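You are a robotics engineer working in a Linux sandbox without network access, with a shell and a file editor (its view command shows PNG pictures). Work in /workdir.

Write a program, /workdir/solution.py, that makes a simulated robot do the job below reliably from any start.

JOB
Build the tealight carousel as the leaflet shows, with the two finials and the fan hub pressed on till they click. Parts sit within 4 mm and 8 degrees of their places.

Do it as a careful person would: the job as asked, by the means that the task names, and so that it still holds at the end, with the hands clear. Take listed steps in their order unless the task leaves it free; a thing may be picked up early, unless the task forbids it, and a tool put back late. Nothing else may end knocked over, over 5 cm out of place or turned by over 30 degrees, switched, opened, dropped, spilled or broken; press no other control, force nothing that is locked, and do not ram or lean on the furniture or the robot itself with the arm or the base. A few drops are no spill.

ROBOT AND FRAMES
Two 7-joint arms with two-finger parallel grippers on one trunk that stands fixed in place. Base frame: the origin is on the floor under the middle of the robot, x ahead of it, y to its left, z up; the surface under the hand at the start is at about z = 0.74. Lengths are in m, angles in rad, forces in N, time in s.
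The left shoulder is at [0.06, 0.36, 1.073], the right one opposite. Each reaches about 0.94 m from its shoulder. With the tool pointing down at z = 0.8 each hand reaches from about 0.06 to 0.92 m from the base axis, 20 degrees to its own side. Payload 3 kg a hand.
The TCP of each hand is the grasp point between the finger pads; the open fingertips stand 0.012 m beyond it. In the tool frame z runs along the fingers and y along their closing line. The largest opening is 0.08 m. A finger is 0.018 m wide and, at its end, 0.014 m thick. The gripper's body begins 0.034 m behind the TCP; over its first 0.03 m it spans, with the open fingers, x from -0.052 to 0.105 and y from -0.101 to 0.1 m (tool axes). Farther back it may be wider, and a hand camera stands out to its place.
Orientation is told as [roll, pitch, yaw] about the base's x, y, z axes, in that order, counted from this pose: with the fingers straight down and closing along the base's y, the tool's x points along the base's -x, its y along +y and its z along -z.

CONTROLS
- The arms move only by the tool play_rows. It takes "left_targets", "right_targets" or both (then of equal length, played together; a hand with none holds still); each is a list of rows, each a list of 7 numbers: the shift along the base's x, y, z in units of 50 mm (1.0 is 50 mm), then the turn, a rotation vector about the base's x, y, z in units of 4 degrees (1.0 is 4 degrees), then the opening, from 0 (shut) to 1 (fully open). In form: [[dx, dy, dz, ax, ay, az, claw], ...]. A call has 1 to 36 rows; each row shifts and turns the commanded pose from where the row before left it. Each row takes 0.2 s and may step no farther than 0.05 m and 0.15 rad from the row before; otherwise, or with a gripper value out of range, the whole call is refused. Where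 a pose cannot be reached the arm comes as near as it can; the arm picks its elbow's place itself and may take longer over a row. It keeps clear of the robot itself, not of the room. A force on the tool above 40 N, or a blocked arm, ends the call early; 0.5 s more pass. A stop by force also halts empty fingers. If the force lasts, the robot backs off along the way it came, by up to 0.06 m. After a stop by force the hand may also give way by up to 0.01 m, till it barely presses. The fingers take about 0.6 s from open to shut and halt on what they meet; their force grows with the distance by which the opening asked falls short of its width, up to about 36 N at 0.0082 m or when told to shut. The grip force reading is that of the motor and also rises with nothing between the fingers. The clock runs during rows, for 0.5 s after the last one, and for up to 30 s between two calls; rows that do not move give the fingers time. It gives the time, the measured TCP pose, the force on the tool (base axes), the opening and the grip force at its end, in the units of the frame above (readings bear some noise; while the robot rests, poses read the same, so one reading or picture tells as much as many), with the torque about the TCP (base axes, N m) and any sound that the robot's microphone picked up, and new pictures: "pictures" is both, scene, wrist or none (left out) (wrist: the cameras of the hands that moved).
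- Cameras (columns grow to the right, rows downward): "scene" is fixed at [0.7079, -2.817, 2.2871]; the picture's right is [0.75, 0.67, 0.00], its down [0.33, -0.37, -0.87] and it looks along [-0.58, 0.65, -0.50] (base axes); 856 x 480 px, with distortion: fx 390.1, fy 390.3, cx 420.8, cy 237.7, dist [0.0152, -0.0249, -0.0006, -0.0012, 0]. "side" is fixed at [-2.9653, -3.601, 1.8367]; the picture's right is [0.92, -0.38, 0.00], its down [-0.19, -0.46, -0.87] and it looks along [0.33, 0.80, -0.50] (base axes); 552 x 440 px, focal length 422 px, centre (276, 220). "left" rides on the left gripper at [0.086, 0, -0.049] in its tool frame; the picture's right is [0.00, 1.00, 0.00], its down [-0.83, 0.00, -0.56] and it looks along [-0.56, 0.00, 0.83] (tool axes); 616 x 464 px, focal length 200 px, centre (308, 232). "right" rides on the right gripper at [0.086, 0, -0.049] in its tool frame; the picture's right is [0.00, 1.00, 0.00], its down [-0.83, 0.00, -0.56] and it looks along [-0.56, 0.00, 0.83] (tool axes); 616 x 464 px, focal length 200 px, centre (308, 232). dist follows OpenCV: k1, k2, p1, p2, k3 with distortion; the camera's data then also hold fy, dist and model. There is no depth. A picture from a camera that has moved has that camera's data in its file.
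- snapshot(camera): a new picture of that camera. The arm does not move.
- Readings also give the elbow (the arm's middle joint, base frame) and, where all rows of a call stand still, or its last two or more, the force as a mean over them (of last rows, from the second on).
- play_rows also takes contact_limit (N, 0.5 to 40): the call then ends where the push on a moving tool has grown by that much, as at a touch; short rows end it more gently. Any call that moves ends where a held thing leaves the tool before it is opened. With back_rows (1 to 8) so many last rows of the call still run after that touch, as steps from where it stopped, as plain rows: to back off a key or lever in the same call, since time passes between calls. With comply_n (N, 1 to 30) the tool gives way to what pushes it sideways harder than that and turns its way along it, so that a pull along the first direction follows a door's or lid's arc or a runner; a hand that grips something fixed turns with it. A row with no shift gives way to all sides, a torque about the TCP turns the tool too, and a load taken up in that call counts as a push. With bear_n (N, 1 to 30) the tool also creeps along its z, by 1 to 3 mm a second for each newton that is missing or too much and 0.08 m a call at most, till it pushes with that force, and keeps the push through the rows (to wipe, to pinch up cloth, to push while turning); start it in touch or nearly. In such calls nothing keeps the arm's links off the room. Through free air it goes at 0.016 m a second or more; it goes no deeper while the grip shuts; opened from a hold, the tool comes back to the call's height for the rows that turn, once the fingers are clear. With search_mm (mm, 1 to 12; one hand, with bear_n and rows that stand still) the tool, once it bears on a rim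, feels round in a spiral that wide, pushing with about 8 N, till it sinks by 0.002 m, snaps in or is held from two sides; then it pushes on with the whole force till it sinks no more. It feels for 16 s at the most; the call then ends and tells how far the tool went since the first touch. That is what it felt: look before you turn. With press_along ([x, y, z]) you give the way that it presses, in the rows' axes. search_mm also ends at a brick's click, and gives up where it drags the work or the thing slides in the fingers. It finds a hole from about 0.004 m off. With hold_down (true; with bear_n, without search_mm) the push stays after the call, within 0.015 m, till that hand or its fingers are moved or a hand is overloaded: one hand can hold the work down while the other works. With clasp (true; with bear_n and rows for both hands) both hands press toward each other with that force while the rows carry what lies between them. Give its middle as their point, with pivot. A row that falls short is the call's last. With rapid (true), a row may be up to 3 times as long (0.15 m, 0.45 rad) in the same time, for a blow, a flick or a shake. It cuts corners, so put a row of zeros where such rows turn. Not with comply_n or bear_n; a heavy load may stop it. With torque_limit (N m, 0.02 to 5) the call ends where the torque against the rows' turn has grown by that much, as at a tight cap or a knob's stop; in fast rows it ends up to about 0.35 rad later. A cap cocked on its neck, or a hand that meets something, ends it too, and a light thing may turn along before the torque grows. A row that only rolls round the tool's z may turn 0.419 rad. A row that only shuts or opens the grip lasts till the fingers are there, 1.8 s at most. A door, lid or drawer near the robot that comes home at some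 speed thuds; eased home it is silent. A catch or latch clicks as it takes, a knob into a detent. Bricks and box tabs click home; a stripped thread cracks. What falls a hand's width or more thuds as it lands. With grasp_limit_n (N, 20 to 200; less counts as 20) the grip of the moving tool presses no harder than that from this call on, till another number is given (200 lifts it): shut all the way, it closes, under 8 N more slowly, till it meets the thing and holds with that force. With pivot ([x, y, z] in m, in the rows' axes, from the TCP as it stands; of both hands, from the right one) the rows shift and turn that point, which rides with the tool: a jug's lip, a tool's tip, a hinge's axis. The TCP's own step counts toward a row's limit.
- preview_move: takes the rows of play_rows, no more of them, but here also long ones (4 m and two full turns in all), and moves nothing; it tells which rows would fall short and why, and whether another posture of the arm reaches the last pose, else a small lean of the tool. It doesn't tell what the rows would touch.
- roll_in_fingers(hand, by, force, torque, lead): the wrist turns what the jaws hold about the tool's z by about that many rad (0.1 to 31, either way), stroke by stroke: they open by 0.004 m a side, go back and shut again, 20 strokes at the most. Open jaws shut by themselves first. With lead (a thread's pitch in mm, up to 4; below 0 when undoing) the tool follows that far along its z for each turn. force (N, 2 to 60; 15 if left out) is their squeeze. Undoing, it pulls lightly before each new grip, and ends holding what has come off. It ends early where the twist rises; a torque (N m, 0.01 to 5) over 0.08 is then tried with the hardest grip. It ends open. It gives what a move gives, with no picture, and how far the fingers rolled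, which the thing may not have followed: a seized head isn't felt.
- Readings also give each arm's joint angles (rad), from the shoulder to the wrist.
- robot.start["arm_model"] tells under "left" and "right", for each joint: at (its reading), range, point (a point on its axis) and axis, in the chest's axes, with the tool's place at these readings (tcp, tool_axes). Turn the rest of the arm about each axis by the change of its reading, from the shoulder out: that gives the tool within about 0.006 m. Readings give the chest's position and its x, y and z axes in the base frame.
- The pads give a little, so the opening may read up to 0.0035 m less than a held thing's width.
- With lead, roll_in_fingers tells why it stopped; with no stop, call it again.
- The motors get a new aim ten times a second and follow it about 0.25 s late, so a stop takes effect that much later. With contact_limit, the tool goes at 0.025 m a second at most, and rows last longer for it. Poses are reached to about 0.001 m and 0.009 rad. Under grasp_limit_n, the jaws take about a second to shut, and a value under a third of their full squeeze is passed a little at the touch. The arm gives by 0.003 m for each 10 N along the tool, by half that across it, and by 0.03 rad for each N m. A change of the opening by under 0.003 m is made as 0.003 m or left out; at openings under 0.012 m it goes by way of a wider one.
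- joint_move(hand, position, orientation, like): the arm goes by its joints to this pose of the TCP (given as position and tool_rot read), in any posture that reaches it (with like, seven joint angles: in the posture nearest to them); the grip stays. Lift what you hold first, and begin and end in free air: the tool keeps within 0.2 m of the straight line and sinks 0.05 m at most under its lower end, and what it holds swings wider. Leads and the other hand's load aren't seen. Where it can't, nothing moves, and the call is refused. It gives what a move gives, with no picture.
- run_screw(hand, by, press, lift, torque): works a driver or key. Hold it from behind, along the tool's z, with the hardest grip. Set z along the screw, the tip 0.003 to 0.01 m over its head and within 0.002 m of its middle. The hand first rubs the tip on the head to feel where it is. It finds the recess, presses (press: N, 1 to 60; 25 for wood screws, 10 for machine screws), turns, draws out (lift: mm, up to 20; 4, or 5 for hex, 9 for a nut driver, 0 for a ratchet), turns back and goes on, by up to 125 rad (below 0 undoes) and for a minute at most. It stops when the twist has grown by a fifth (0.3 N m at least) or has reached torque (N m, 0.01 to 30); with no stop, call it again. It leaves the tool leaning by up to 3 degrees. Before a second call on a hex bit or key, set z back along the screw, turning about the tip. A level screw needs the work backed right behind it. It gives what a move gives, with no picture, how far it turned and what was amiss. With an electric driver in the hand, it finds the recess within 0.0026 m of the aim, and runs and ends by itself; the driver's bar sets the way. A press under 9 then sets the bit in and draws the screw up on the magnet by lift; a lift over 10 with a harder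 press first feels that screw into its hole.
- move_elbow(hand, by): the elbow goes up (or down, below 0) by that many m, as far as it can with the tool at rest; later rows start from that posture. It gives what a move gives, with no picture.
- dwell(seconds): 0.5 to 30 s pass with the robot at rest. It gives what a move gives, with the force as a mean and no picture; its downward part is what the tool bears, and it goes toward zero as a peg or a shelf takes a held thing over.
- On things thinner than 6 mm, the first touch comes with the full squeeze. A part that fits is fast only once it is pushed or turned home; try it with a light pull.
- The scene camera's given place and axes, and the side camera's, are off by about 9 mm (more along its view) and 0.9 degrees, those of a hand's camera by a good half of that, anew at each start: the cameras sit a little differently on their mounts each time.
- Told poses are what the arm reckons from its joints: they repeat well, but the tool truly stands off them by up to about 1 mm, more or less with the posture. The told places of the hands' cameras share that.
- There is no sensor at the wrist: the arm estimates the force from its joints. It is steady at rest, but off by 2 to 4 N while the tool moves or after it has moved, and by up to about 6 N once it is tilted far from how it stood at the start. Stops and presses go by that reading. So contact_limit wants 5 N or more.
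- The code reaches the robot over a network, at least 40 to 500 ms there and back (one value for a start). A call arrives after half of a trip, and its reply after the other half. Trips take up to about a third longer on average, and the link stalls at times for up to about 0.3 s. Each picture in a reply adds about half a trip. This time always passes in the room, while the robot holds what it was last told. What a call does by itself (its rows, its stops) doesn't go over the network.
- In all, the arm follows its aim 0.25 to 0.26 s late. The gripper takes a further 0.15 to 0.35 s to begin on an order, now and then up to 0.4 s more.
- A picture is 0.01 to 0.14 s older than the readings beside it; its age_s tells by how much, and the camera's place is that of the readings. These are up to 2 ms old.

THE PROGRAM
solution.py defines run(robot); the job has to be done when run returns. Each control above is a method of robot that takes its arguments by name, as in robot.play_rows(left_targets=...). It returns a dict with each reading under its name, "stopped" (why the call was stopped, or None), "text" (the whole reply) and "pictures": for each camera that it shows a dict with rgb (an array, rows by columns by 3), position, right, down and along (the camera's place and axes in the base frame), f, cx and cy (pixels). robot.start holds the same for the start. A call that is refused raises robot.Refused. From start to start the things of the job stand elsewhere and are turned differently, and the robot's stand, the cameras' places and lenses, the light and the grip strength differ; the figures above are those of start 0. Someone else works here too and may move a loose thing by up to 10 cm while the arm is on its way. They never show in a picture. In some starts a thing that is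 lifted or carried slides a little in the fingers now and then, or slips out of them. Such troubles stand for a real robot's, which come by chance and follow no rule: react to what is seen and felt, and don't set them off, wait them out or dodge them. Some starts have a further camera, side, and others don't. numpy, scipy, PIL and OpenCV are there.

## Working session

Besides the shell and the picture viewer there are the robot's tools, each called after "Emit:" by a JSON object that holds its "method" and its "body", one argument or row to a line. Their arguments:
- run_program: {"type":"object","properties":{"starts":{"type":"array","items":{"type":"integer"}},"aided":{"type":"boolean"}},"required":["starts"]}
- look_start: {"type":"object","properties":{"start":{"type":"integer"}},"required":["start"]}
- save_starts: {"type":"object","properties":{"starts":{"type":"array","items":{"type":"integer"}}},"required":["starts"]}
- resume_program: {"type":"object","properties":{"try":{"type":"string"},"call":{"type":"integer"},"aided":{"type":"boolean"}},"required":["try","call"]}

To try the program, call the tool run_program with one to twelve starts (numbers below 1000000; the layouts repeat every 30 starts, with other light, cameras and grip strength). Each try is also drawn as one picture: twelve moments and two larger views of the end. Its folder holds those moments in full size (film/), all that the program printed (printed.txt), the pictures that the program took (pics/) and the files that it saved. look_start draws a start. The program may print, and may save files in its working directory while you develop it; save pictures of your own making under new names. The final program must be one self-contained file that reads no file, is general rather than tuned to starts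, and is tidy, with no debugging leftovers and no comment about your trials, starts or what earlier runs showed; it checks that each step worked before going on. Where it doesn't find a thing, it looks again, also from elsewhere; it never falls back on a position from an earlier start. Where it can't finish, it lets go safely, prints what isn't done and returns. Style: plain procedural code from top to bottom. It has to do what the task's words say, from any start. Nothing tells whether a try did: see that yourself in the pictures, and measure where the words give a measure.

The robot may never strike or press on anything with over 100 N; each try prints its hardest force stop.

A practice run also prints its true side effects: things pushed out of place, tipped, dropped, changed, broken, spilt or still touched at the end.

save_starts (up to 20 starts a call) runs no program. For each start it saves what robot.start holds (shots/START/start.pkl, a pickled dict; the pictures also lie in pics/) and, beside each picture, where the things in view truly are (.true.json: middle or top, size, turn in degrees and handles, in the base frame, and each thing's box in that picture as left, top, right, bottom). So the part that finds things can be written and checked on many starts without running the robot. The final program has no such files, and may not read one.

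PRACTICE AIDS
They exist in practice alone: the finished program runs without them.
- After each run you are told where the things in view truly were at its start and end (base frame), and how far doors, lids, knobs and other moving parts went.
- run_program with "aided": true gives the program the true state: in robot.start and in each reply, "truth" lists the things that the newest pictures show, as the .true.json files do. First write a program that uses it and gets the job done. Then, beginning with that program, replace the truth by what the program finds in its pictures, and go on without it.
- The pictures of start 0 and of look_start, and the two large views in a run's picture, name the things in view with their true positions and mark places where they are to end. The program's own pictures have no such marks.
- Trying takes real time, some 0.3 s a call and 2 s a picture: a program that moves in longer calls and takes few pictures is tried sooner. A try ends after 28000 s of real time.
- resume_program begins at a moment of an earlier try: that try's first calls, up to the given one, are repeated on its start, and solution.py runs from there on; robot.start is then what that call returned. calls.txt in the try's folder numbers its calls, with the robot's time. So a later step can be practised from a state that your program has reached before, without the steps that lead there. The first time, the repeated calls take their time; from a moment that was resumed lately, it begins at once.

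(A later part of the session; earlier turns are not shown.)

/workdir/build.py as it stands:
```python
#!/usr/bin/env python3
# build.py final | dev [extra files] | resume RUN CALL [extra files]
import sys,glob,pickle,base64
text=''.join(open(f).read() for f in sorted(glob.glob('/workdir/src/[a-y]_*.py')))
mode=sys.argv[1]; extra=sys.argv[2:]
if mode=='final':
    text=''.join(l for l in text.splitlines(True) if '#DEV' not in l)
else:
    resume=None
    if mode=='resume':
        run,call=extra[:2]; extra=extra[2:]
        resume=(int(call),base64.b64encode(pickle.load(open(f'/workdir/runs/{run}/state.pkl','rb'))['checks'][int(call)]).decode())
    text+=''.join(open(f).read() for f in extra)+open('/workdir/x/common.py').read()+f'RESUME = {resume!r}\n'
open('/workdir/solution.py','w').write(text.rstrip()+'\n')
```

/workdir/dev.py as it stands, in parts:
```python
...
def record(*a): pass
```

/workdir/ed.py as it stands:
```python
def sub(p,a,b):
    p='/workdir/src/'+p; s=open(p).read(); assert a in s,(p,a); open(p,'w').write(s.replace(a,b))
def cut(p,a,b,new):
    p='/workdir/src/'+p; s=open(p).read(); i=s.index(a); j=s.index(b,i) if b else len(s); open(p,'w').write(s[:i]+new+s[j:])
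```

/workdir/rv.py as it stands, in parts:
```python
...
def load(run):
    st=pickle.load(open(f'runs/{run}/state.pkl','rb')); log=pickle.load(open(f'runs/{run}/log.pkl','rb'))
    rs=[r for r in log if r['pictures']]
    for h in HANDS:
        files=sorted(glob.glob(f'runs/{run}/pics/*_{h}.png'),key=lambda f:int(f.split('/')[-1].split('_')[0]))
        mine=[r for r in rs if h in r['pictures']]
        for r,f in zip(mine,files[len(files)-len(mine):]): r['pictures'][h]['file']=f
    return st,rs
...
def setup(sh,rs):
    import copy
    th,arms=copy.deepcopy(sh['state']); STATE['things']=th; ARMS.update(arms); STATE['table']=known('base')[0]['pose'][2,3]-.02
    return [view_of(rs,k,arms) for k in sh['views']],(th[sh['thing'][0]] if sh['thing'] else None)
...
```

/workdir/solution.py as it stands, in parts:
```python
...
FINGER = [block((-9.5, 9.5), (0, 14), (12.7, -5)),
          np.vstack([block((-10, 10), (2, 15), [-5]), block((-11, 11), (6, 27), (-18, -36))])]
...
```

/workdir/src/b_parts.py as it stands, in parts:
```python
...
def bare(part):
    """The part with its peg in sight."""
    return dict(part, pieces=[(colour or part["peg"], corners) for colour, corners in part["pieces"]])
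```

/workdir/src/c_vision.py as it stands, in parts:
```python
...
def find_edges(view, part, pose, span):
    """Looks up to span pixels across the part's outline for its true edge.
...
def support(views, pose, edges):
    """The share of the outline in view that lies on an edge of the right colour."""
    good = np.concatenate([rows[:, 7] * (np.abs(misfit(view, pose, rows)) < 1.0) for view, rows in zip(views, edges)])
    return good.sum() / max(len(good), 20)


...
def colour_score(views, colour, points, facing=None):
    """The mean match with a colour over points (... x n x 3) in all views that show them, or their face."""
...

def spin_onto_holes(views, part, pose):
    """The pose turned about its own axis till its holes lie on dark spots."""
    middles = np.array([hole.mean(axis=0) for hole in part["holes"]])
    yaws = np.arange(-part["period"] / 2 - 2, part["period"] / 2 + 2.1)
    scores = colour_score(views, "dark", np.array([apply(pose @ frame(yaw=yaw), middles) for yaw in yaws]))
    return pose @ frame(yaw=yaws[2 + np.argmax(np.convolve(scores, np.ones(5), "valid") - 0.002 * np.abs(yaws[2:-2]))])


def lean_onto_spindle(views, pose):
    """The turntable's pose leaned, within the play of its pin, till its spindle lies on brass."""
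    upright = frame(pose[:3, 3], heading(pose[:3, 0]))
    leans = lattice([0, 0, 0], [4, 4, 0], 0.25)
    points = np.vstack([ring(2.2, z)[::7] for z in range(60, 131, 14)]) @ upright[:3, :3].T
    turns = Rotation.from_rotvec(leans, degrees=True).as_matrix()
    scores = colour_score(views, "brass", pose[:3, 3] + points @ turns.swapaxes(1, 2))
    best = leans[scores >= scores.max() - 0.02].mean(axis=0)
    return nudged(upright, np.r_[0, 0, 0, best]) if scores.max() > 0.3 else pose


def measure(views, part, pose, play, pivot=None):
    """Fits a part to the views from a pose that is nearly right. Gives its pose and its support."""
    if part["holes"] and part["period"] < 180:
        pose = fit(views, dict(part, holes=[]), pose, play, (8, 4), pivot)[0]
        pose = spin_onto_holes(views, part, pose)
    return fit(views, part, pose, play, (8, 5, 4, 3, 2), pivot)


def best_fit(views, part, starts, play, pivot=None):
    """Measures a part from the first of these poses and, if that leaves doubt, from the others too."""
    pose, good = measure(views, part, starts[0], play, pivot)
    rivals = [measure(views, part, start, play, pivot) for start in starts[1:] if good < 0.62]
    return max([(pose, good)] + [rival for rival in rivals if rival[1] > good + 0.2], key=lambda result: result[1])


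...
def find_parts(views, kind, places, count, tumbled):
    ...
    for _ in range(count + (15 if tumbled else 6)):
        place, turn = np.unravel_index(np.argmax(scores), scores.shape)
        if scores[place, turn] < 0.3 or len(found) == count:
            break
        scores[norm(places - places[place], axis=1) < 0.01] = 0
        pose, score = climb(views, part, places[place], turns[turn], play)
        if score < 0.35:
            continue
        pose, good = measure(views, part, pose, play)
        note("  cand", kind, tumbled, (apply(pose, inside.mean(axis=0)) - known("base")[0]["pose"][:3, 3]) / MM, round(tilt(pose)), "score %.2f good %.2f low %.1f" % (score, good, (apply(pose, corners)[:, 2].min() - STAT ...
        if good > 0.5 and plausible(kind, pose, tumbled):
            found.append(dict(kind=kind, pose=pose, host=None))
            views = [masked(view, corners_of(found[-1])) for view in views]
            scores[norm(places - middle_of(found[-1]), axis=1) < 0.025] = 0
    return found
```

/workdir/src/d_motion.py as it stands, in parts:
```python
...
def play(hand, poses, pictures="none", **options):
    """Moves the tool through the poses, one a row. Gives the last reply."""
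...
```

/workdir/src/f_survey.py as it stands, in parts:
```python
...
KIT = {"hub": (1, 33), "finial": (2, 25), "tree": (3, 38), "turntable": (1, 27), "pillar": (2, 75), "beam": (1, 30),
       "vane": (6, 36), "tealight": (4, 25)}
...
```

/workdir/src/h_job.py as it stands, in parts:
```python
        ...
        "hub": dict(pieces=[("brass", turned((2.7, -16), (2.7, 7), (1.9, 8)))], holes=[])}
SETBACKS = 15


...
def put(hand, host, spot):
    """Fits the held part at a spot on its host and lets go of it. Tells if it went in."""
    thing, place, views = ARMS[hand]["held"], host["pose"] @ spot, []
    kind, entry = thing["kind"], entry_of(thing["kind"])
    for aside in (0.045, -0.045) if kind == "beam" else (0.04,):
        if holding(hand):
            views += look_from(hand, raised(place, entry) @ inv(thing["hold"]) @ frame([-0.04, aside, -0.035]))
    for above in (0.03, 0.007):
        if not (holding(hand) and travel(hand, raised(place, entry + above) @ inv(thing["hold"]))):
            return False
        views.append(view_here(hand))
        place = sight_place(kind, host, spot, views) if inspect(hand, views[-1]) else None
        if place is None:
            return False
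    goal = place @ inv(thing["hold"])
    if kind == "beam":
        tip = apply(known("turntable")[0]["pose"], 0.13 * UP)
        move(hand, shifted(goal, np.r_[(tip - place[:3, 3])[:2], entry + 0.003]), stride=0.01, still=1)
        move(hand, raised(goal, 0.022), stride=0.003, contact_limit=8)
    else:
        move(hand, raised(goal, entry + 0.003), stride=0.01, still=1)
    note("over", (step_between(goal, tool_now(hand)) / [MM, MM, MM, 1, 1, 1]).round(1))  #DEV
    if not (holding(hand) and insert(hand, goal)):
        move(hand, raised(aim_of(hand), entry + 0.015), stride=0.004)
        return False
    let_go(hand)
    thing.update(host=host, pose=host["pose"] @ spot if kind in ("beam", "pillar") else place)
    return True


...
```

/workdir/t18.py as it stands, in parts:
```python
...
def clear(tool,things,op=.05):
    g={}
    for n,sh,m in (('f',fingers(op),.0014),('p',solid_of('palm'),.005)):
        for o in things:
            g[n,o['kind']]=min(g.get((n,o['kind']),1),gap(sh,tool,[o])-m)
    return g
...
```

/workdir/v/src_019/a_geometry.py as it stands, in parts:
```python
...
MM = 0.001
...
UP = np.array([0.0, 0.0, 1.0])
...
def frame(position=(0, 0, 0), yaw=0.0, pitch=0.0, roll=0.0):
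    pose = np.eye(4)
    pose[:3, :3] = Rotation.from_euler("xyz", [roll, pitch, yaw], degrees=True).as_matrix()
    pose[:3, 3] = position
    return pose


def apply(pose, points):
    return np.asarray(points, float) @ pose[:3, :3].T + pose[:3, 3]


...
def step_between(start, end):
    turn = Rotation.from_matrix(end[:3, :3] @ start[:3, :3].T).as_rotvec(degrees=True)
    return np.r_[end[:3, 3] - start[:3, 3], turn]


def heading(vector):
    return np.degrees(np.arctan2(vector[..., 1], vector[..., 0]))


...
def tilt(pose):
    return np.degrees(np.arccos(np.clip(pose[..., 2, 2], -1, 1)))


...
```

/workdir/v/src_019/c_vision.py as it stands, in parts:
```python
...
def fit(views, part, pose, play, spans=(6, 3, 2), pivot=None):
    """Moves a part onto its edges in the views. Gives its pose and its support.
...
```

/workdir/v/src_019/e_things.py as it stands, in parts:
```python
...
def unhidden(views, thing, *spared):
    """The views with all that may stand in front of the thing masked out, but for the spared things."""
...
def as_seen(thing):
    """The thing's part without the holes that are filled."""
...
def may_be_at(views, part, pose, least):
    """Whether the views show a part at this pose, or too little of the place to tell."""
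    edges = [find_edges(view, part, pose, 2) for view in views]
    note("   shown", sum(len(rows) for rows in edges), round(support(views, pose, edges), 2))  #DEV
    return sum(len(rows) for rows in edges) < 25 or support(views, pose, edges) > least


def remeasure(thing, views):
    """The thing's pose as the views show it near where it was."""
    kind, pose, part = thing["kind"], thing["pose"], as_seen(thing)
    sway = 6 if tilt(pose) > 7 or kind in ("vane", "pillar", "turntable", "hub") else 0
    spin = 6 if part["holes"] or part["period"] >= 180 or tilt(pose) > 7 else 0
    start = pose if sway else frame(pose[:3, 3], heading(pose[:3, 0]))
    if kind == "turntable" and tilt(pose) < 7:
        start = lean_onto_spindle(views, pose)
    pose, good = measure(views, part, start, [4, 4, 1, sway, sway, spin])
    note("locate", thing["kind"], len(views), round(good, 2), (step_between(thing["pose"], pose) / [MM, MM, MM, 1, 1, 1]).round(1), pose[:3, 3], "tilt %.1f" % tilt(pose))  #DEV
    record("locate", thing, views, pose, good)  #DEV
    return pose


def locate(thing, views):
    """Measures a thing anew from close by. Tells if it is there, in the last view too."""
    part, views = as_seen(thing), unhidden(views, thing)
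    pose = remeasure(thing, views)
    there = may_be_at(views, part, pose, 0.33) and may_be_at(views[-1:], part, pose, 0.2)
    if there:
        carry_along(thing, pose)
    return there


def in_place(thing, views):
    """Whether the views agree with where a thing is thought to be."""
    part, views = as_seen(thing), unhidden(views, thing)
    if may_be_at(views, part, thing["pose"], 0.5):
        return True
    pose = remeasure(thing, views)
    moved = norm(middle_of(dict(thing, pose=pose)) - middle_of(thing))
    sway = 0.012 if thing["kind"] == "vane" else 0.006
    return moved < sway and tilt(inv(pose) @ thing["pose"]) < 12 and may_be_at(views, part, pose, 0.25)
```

View /workdir/v/r.png

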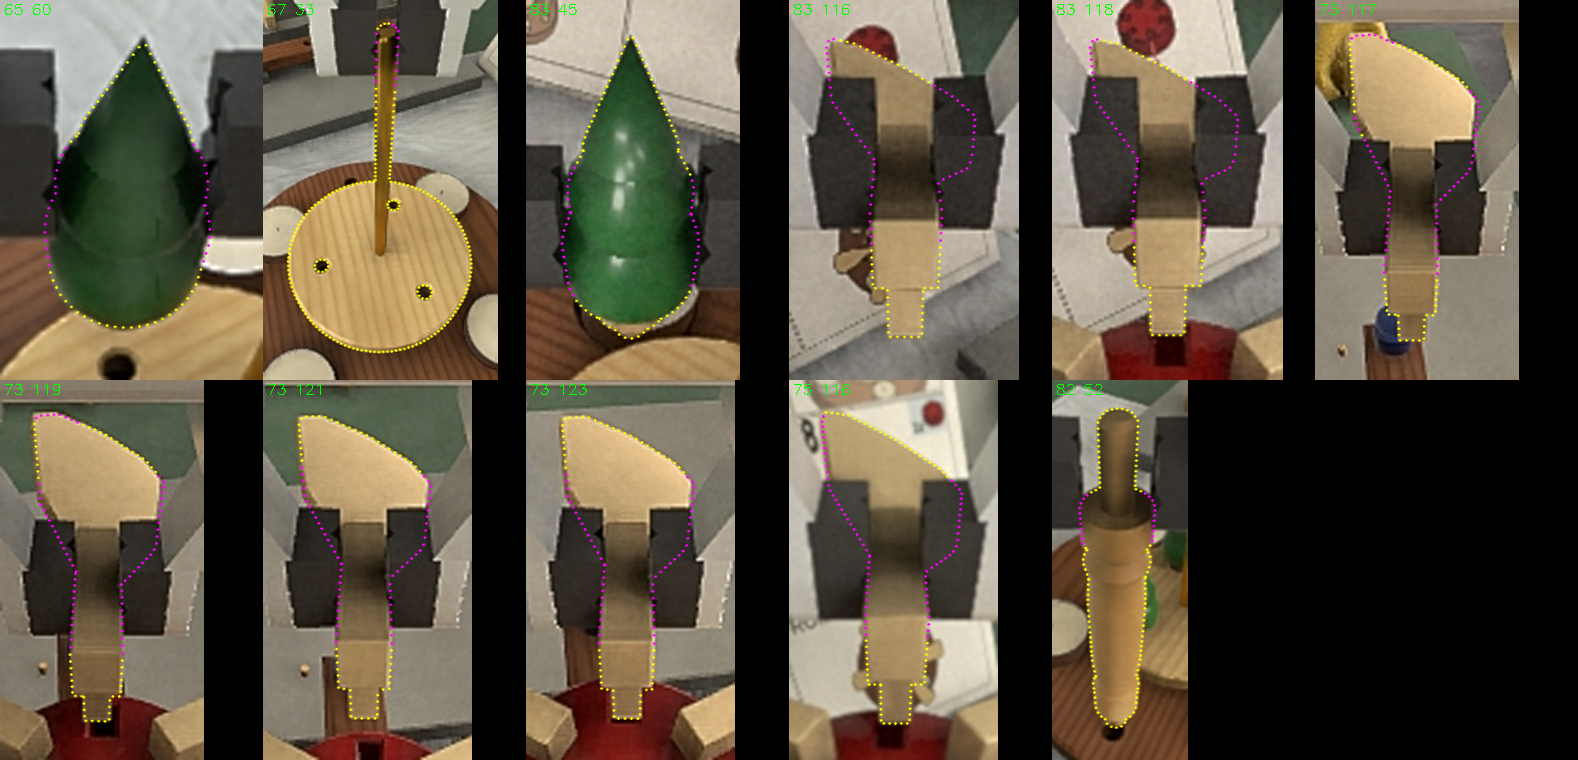

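```bash
cd /workdir && cat > t25.py <<'E'
# spin scores of the seated hub and turntable
from rv import *
VERBOSE=False
runs=sorted(glob.glob('runs/019_*/state.pkl'))
for f in runs:
    run=f.split('/')[1]; st,rs=load(run); line=[]
    for i,sh in enumerate(st['shots']):
        if sh['tag']!='locate' or sh['kind'] not in('hub',): continue
        views,th=setup(sh,rs)
        if not th['host']: continue
        part=as_seen(th); views=unhidden(views,th); pose=th['pose']
        pose=fit(views,dict(part,holes=[]),frame(pose[:3,3],heading(pose[:3,0])),[4,4,1,2.5,2.5,6],(8,4))[0]
        middles = np.array([hole.mean(axis=0) for hole in part["holes"]])
        yaws = np.arange(-part["period"] / 2 - 2, part["period"] / 2 + 2.1)
        sc = np.convolve(colour_score(views, "dark", np.array([apply(pose @ frame(yaw=yaw), middles) for yaw in yaws])),np.ones(5)/5,'valid')
        line.append('%.2f/%+d/%.2f'%(sc.max(),yaws[2+sc.argmax()],sc.min()))
    print(run[-2:],' '.join(line))
E
python3 t25.py
```

```text
72 0.81/-6/0.13 0.81/-1/0.13 0.82/+0/0.16 0.82/-1/0.16 0.77/-1/0.10 0.76/+0/0.10 0.84/-1/0.14 0.84/-2/0.14 0.89/+1/0.10 0.88/+2/0.13 0.86/-1/0.00 0.86/-2/0.00
73 0.84/+0/0.13 0.84/+0/0.13 0.82/-1/0.12 0.82/-1/0.12 0.83/+0/0.08 0.83/+4/0.08 0.85/-1/0.12 0.85/-1/0.12 0.85/-5/0.06 0.85/-3/0.07 0.91/+0/0.12 0.72/-6/0.17 0.90/-4/0.13 0.85/+1/0.20
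74 0.81/+1/0.15 0.81/-2/0.15 0.78/-2/0.14 0.78/+2/0.13 0.76/+1/0.07 0.76/-4/0.06 0.79/+0/0.11 0.79/+1/0.11 0.90/+3/0.11 0.92/+1/0.13 0.85/+4/0.11 0.88/+3/0.17
75 0.76/+1/0.09 0.77/+2/0.08 0.71/-1/0.10 0.71/-2/0.10 0.75/-2/0.16 0.75/+0/0.16 0.67/-6/0.08 0.67/-1/0.07 0.90/+5/0.12 0.92/+2/0.13 0.88/+4/0.10 0.90/-1/0.14
76 0.87/+1/0.14 0.88/+1/0.14 0.78/-3/0.17 0.78/+2/0.14 0.76/+1/0.05 0.79/-1/0.06 0.80/+1/0.11 0.80/+0/0.11 0.90/-1/0.12 0.90/-4/0.18 0.33/+15/0.00 0.48/+2/0.00 0.22/+10/0.00 0.51/+15/0.00 0.12/+15/0.00
77 0.81/-3/0.12 0.81/-3/0.12 0.82/+0/0.15 0.82/+1/0.16 0.77/-3/0.08 0.77/+1/0.11 0.84/+2/0.15 0.84/+0/0.12 0.90/+0/0.13 0.92/+2/0.15 0.88/+4/0.12 0.90/+2/0.18
79 0.81/-1/0.14 0.81/-1/0.14 0.81/-3/0.14 0.81/-3/0.14 0.76/-1/0.14 0.76/-1/0.14 0.84/+1/0.21 0.84/+0/0.21 0.90/+8/0.12 0.91/-1/0.15 0.87/+1/0.16 0.88/+1/0.21
80 0.84/+4/0.15 0.84/-1/0.13 0.70/+2/0.15 0.70/+1/0.15 0.82/+2/0.08 0.82/+2/0.08 0.84/-1/0.11 0.84/+1/0.11 0.90/+2/0.12 0.92/+3/0.14 0.83/+6/0.00 0.84/+0/0.00
81 0.81/-1/0.13 0.81/-2/0.13 0.79/+1/0.12 0.79/+2/0.12 0.76/-2/0.11 0.75/+8/0.09 0.80/-2/0.11 0.80/+0/0.11 0.90/+0/0.12 0.91/+2/0.14 0.86/+2/0.12 0.89/+4/0.18
82 
83 0.81/+3/0.13 0.81/+2/0.13 0.79/-2/0.13 0.79/-1/0.12 0.80/-5/0.10 0.79/-6/0.07 0.80/-3/0.14 0.80/-1/0.12 0.90/+6/0.11 0.92/+2/0.13 0.85/+2/0.12 0.89/+3/0.16
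```

```bash
cd /workdir && for r in 81 73 79 83 75; do echo $r; grep "locate hub" runs/019_start$r/notes.txt | tail -12 | awk '{printf "%s %s %s | ", $3,$4,$10}'; echo; done; grep -n "locate hub" runs/019_start81/notes.txt | sed -n 6,7p
```

```text
81
2 0.86 -0.3] | 3 0.87 -0.0] | 2 0.91 -0.2] | 3 0.91 0.1] | 2 0.83 1.5] | 3 0.77 -0.2] | 2 0.81 -0.7] | 3 0.89 -0.2] | 2 0.83 -0.1] | 3 0.81 -0.2] | 2 0.82 0.0] | 3 0.82 0.1] | 
73
2 0.9 -0.3] | 3 0.91 0.1] | 2 0.82 -1.4] | 3 0.82 0.0] | 2 0.94 0.5] | 3 0.95 0.0] | 2 0.83 -2.9] | 3 0.82 0.5] | 2 0.8 3.1] | 3 0.79 -0.7] | 2 0.84 -2.8] | 3 0.82 0.4] | 
79
2 0.9 0.1] | 3 0.88 0.0] | 2 0.92 -0.7] | 3 0.92 0.1] | 2 0.82 -1.0] | 3 0.78 0.2] | 2 0.95 0.8] | 3 0.93 0.1] | 2 0.87 -0.1] | 3 0.85 0.2] | 2 0.84 -0.6] | 3 0.8 0.4] | 
83
2 0.77 -0.1] | 3 0.76 -0.1] | 2 0.79 0.3] | 3 0.84 0.3] | 2 0.7 2.2] | 3 0.75 -0.7] | 2 0.9 -1.7] | 3 0.94 0.3] | 2 0.88 -0.3] | 3 0.84 0.3] | 2 0.91 1.2] | 3 0.87 -0.4] | 
75
2 0.69 -1.1] | 3 0.69 -0.2] | 2 0.85 -0.3] | 3 0.85 0.1] | 2 0.95 -0.6] | 3 0.91 0.2] | 2 0.81 -2.2] | 3 0.85 -0.0] | 2 0.87 0.5] | 3 0.87 0.5] | 2 0.86 -0.0] | 3 0.84 -0.1] | 
712:locate hub 2 0.83 [1.3, -0.5, 1.1, -0.4, -2.9, 1.5] [0.4805, 0.1015, 0.8834] tilt 2.1
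718:locate hub 3 0.77 [0.0, 0.3, 0.1, 0.9, 0.2, -0.2] [0.4805, 0.1018, 0.8835] tilt 1.4
```

```bash
cd /workdir && python3 - <<'E'
from ed import *
cut('c_vision.py','def spin_onto_holes(','def lean_onto_spindle','''def spin_onto_holes(views, part, pose, least=0.0):
    """The pose turned about its own axis till its holes lie on dark spots, if any show well enough."""
    middles = np.array([hole.mean(axis=0) for hole in part["holes"]])
    yaws = np.arange(-part["period"] / 2 - 2, part["period"] / 2 + 2.1)
    scores = colour_score(views, "dark", np.array([apply(pose @ frame(yaw=yaw), middles) for yaw in yaws]))
    scores = np.convolve(scores, np.full(5, 0.2), "valid") - 0.0004 * np.abs(yaws[2:-2])
    note("   spin", round(scores.max(), 2), yaws[2 + np.argmax(scores)])  #DEV
    return pose @ frame(yaw=yaws[2 + np.argmax(scores)]) if scores.max() > least else pose


''')
sub('c_vision.py','''        pose = fit(views, dict(part, holes=[]), pose, play, (8, 4), pivot)[0]
        pose = spin_onto_holes(views, part, pose)
''','''        pose = fit(views, dict(part, holes=[]), pose, [*play[:5], 0], (8, 4), pivot)[0]
        pose = spin_onto_holes(views, part, pose, 0.5)
''')
cut('e_things.py','def remeasure(','def locate(','''def remeasure(thing, views):
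    """The thing's pose as the views show it near where it was."""
    kind, pose, part = thing["kind"], thing["pose"], as_seen(thing)
    tumbled = tilt(pose) > 7 and not thing["host"]
    sway = 6 if tumbled or kind == "vane" else 2.5 if kind in ("pillar", "turntable", "hub") else 0
    spin = 6 if tumbled or part["holes"] or part["period"] >= 180 else 0
    start = pose if sway > 3 else frame(pose[:3, 3], heading(pose[:3, 0]))
    if kind == "turntable" and not tumbled:
        start = lean_onto_spindle(views, pose)
    starts = along_axis(start) if kind in KIT and not thing["host"] else [start]
    pose, good = best_fit(views, bare(part) if tumbled else part, starts, [4, 4, 3 if tumbled else 1, sway, sway, spin])
    note("locate", thing["kind"], len(views), round(good, 2), (step_between(thing["pose"], pose) / [MM, MM, MM, 1, 1, 1]).round(1), pose[:3, 3], "tilt %.1f" % tilt(pose))  #DEV
    record("locate", thing, views, pose, good)  #DEV
    return pose


''')
sub('c_vision.py','''def best_fit(''','''def along_axis(pose):
    return [pose @ frame(by * MM * UP) for by in (0, 8, -8, 16, -16)]


def best_fit(''')
sub('c_vision.py','''        pose, good = measure(views, part, pose, play)
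''','''        pose, good = best_fit(views, bare(part) if tumbled else part, along_axis(pose), play)
''')
sub('h_job.py','''for aside in (0.045, -0.045) if kind == "beam" else (0.04,):''','''for aside in SIDE_LOOKS.get(kind, [0.04]):''')
sub('h_job.py','''SETBACKS = 15
''','''# The beam and the vanes hide their places, which are therefore looked at from both sides.
SIDE_LOOKS = {"beam": [0.045, -0.045], "vane": [0.075, -0.075]}
SETBACKS = 15
''')
sub('e_things.py','may_be_at(views, part, pose, 0.25)','may_be_at(views, part, pose, 0.4)')
E
cat > t26.py <<'E'
# re-run locates offline with the present code
from rv import *
SP=[]
def note(*a):
    if a[0].strip()=='spin': SP.append(a[1])
import dev; dev.note=note
runs=sorted(glob.glob('runs/019_*/state.pkl'))[int(sys.argv[1])::2]
out=[]
for f in runs:
    run=f.split('/')[1]; st,rs=load(run)
    for i,sh in enumerate(st['shots']):
        if sh['tag']!='locate': continue
        views,th=setup(sh,rs)
        if th is None: continue
        SP.clear(); views=unhidden(views,th); p=remeasure(th,views)
        part=as_seen(th); g=support(views,p,[find_edges(v,part,p,2) for v in views])
        out.append((run,i,sh['call'],th['kind'],bool(th['host']),sh['good'],g,step_between(sh['pose'],p)/[MM,MM,MM,1,1,1],list(SP),tilt(p)))
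pickle.dump(out,open(f'v/t26_{sys.argv[1]}.pkl','wb'))
E
(OMP_NUM_THREADS=1 OPENBLAS_NUM_THREADS=1 python3 t26.py 0 & OMP_NUM_THREADS=1 OPENBLAS_NUM_THREADS=1 python3 t26.py 1; wait); python3 - <<'E'
import pickle,numpy as np,collections
np.set_printoptions(precision=1,suppress=True,linewidth=170)
O=pickle.load(open('v/t26_0.pkl','rb'))+pickle.load(open('v/t26_1.pkl','rb'))
D=collections.defaultdict(list)
for o in O: D[o[3],o[4]].append(o)
for k,v in sorted(D.items()):
    print(k,len(v),'old',np.percentile([o[5] for o in v],[0,10,50]).round(2).tolist(),'new',np.percentile([o[6] for o in v],[0,10,50]).round(2).tolist(),'spin',np.percentile([o[8][0] for o in v if o[8]] or [0],[0,10,50]).round(2).tolist())
for o in O:
    if np.abs(o[7][:3]).max()>1 or np.abs(o[7][3:]).max()>2: print(o[:5],'%.2f %.2f'%o[5:7],o[7],np.round(o[8],2).tolist(),'%.1f'%o[9])
E
```

```text
('base', False) 160 old [0.63, 0.79, 0.92] new [0.65, 0.79, 0.91] spin [0.8, 0.84, 0.88]
('beam', False) 10 old [0.8, 0.8, 0.86] new [0.81, 0.81, 0.86] spin [0.0, 0.0, 0.0]
('beam', True) 6 old [0.43, 0.56, 0.79] new [0.46, 0.58, 0.79] spin [0.0, 0.0, 0.0]
('finial', False) 20 old [0.73, 0.75, 0.85] new [0.74, 0.76, 0.85] spin [0.0, 0.0, 0.0]
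('hub', False) 10 old [0.88, 0.88, 0.95] new [0.88, 0.89, 0.95] spin [0.88, 0.89, 0.9]
('hub', True) 125 old [0.52, 0.71, 0.85] new [0.38, 0.74, 0.85] spin [0.14, 0.75, 0.82]
('pillar', False) 22 old [0.53, 0.88, 0.91] new [0.82, 0.89, 0.92] spin [0.0, 0.0, 0.0]
('pillar', True) 45 old [0.7, 0.84, 0.89] new [0.7, 0.84, 0.88] spin [0.0, 0.0, 0.0]
('tealight', False) 50 old [0.72, 0.75, 0.82] new [0.72, 0.76, 0.83] spin [0.0, 0.0, 0.0]
('tealight', True) 31 old [0.52, 0.57, 0.63] new [0.55, 0.6, 0.64] spin [0.0, 0.0, 0.0]
('tree', False) 33 old [0.67, 0.79, 0.86] new [0.66, 0.79, 0.86] spin [0.0, 0.0, 0.0]
('tree', True) 30 old [0.45, 0.58, 0.7] new [0.46, 0.58, 0.71] spin [0.0, 0.0, 0.0]
('turntable', False) 12 old [0.94, 0.94, 0.96] new [0.94, 0.94, 0.96] spin [0.87, 0.89, 0.9]
('turntable', True) 86 old [0.77, 0.85, 0.92] new [0.77, 0.83, 0.91] spin [0.8, 0.84, 0.89]
('vane', False) 60 old [0.84, 0.94, 0.97] new [0.84, 0.95, 0.97] spin [0.0, 0.0, 0.0]
('vane', True) 50 old [0.38, 0.86, 0.91] new [0.34, 0.86, 0.91] spin [0.0, 0.0, 0.0]
('019_start76', 119, 612, 'hub', True) 0.56 0.40 [  1.2   0.6   0.1   1.6  -3.3 -12.9] [0.37] 1.1
('019_start76', 121, 614, 'hub', True) 0.57 0.50 [ 0.8  0.1  0.4  0.6 -1.6 -4.5] [0.48] 1.1
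('019_start76', 123, 635, 'hub', True) 0.52 0.56 [  2.4   0.8   0.7   0.3  -8.3 -11.5] [0.21] 1.4
('019_start76', 125, 637, 'hub', True) 0.52 0.38 [ -1.3  -0.6  -0.8  -0.1  -1.2 -16.3] [0.42] 4.1
('019_start76', 127, 658, 'hub', True) 0.55 0.42 [ -1.1  -3.1   0.6   0.7 -10.3  -9.5] [0.14] 2.4
('019_start83', 100, 510, 'hub', True) 0.70 0.78 [ 0.   0.3  0.   0.9  0.3 -4.4] [0.79] 0.4
('019_start82', 51, 334, 'pillar', False) 0.53 0.95 [ -0.2  -0.6 -15.2  -0.5   0.2  -0. ] [] 0.2
```

```bash
cd /workdir
./build.py dev && python3 -c "import ast;ast.parse(open('solution.py').read())"
```

```text
(no output)
```

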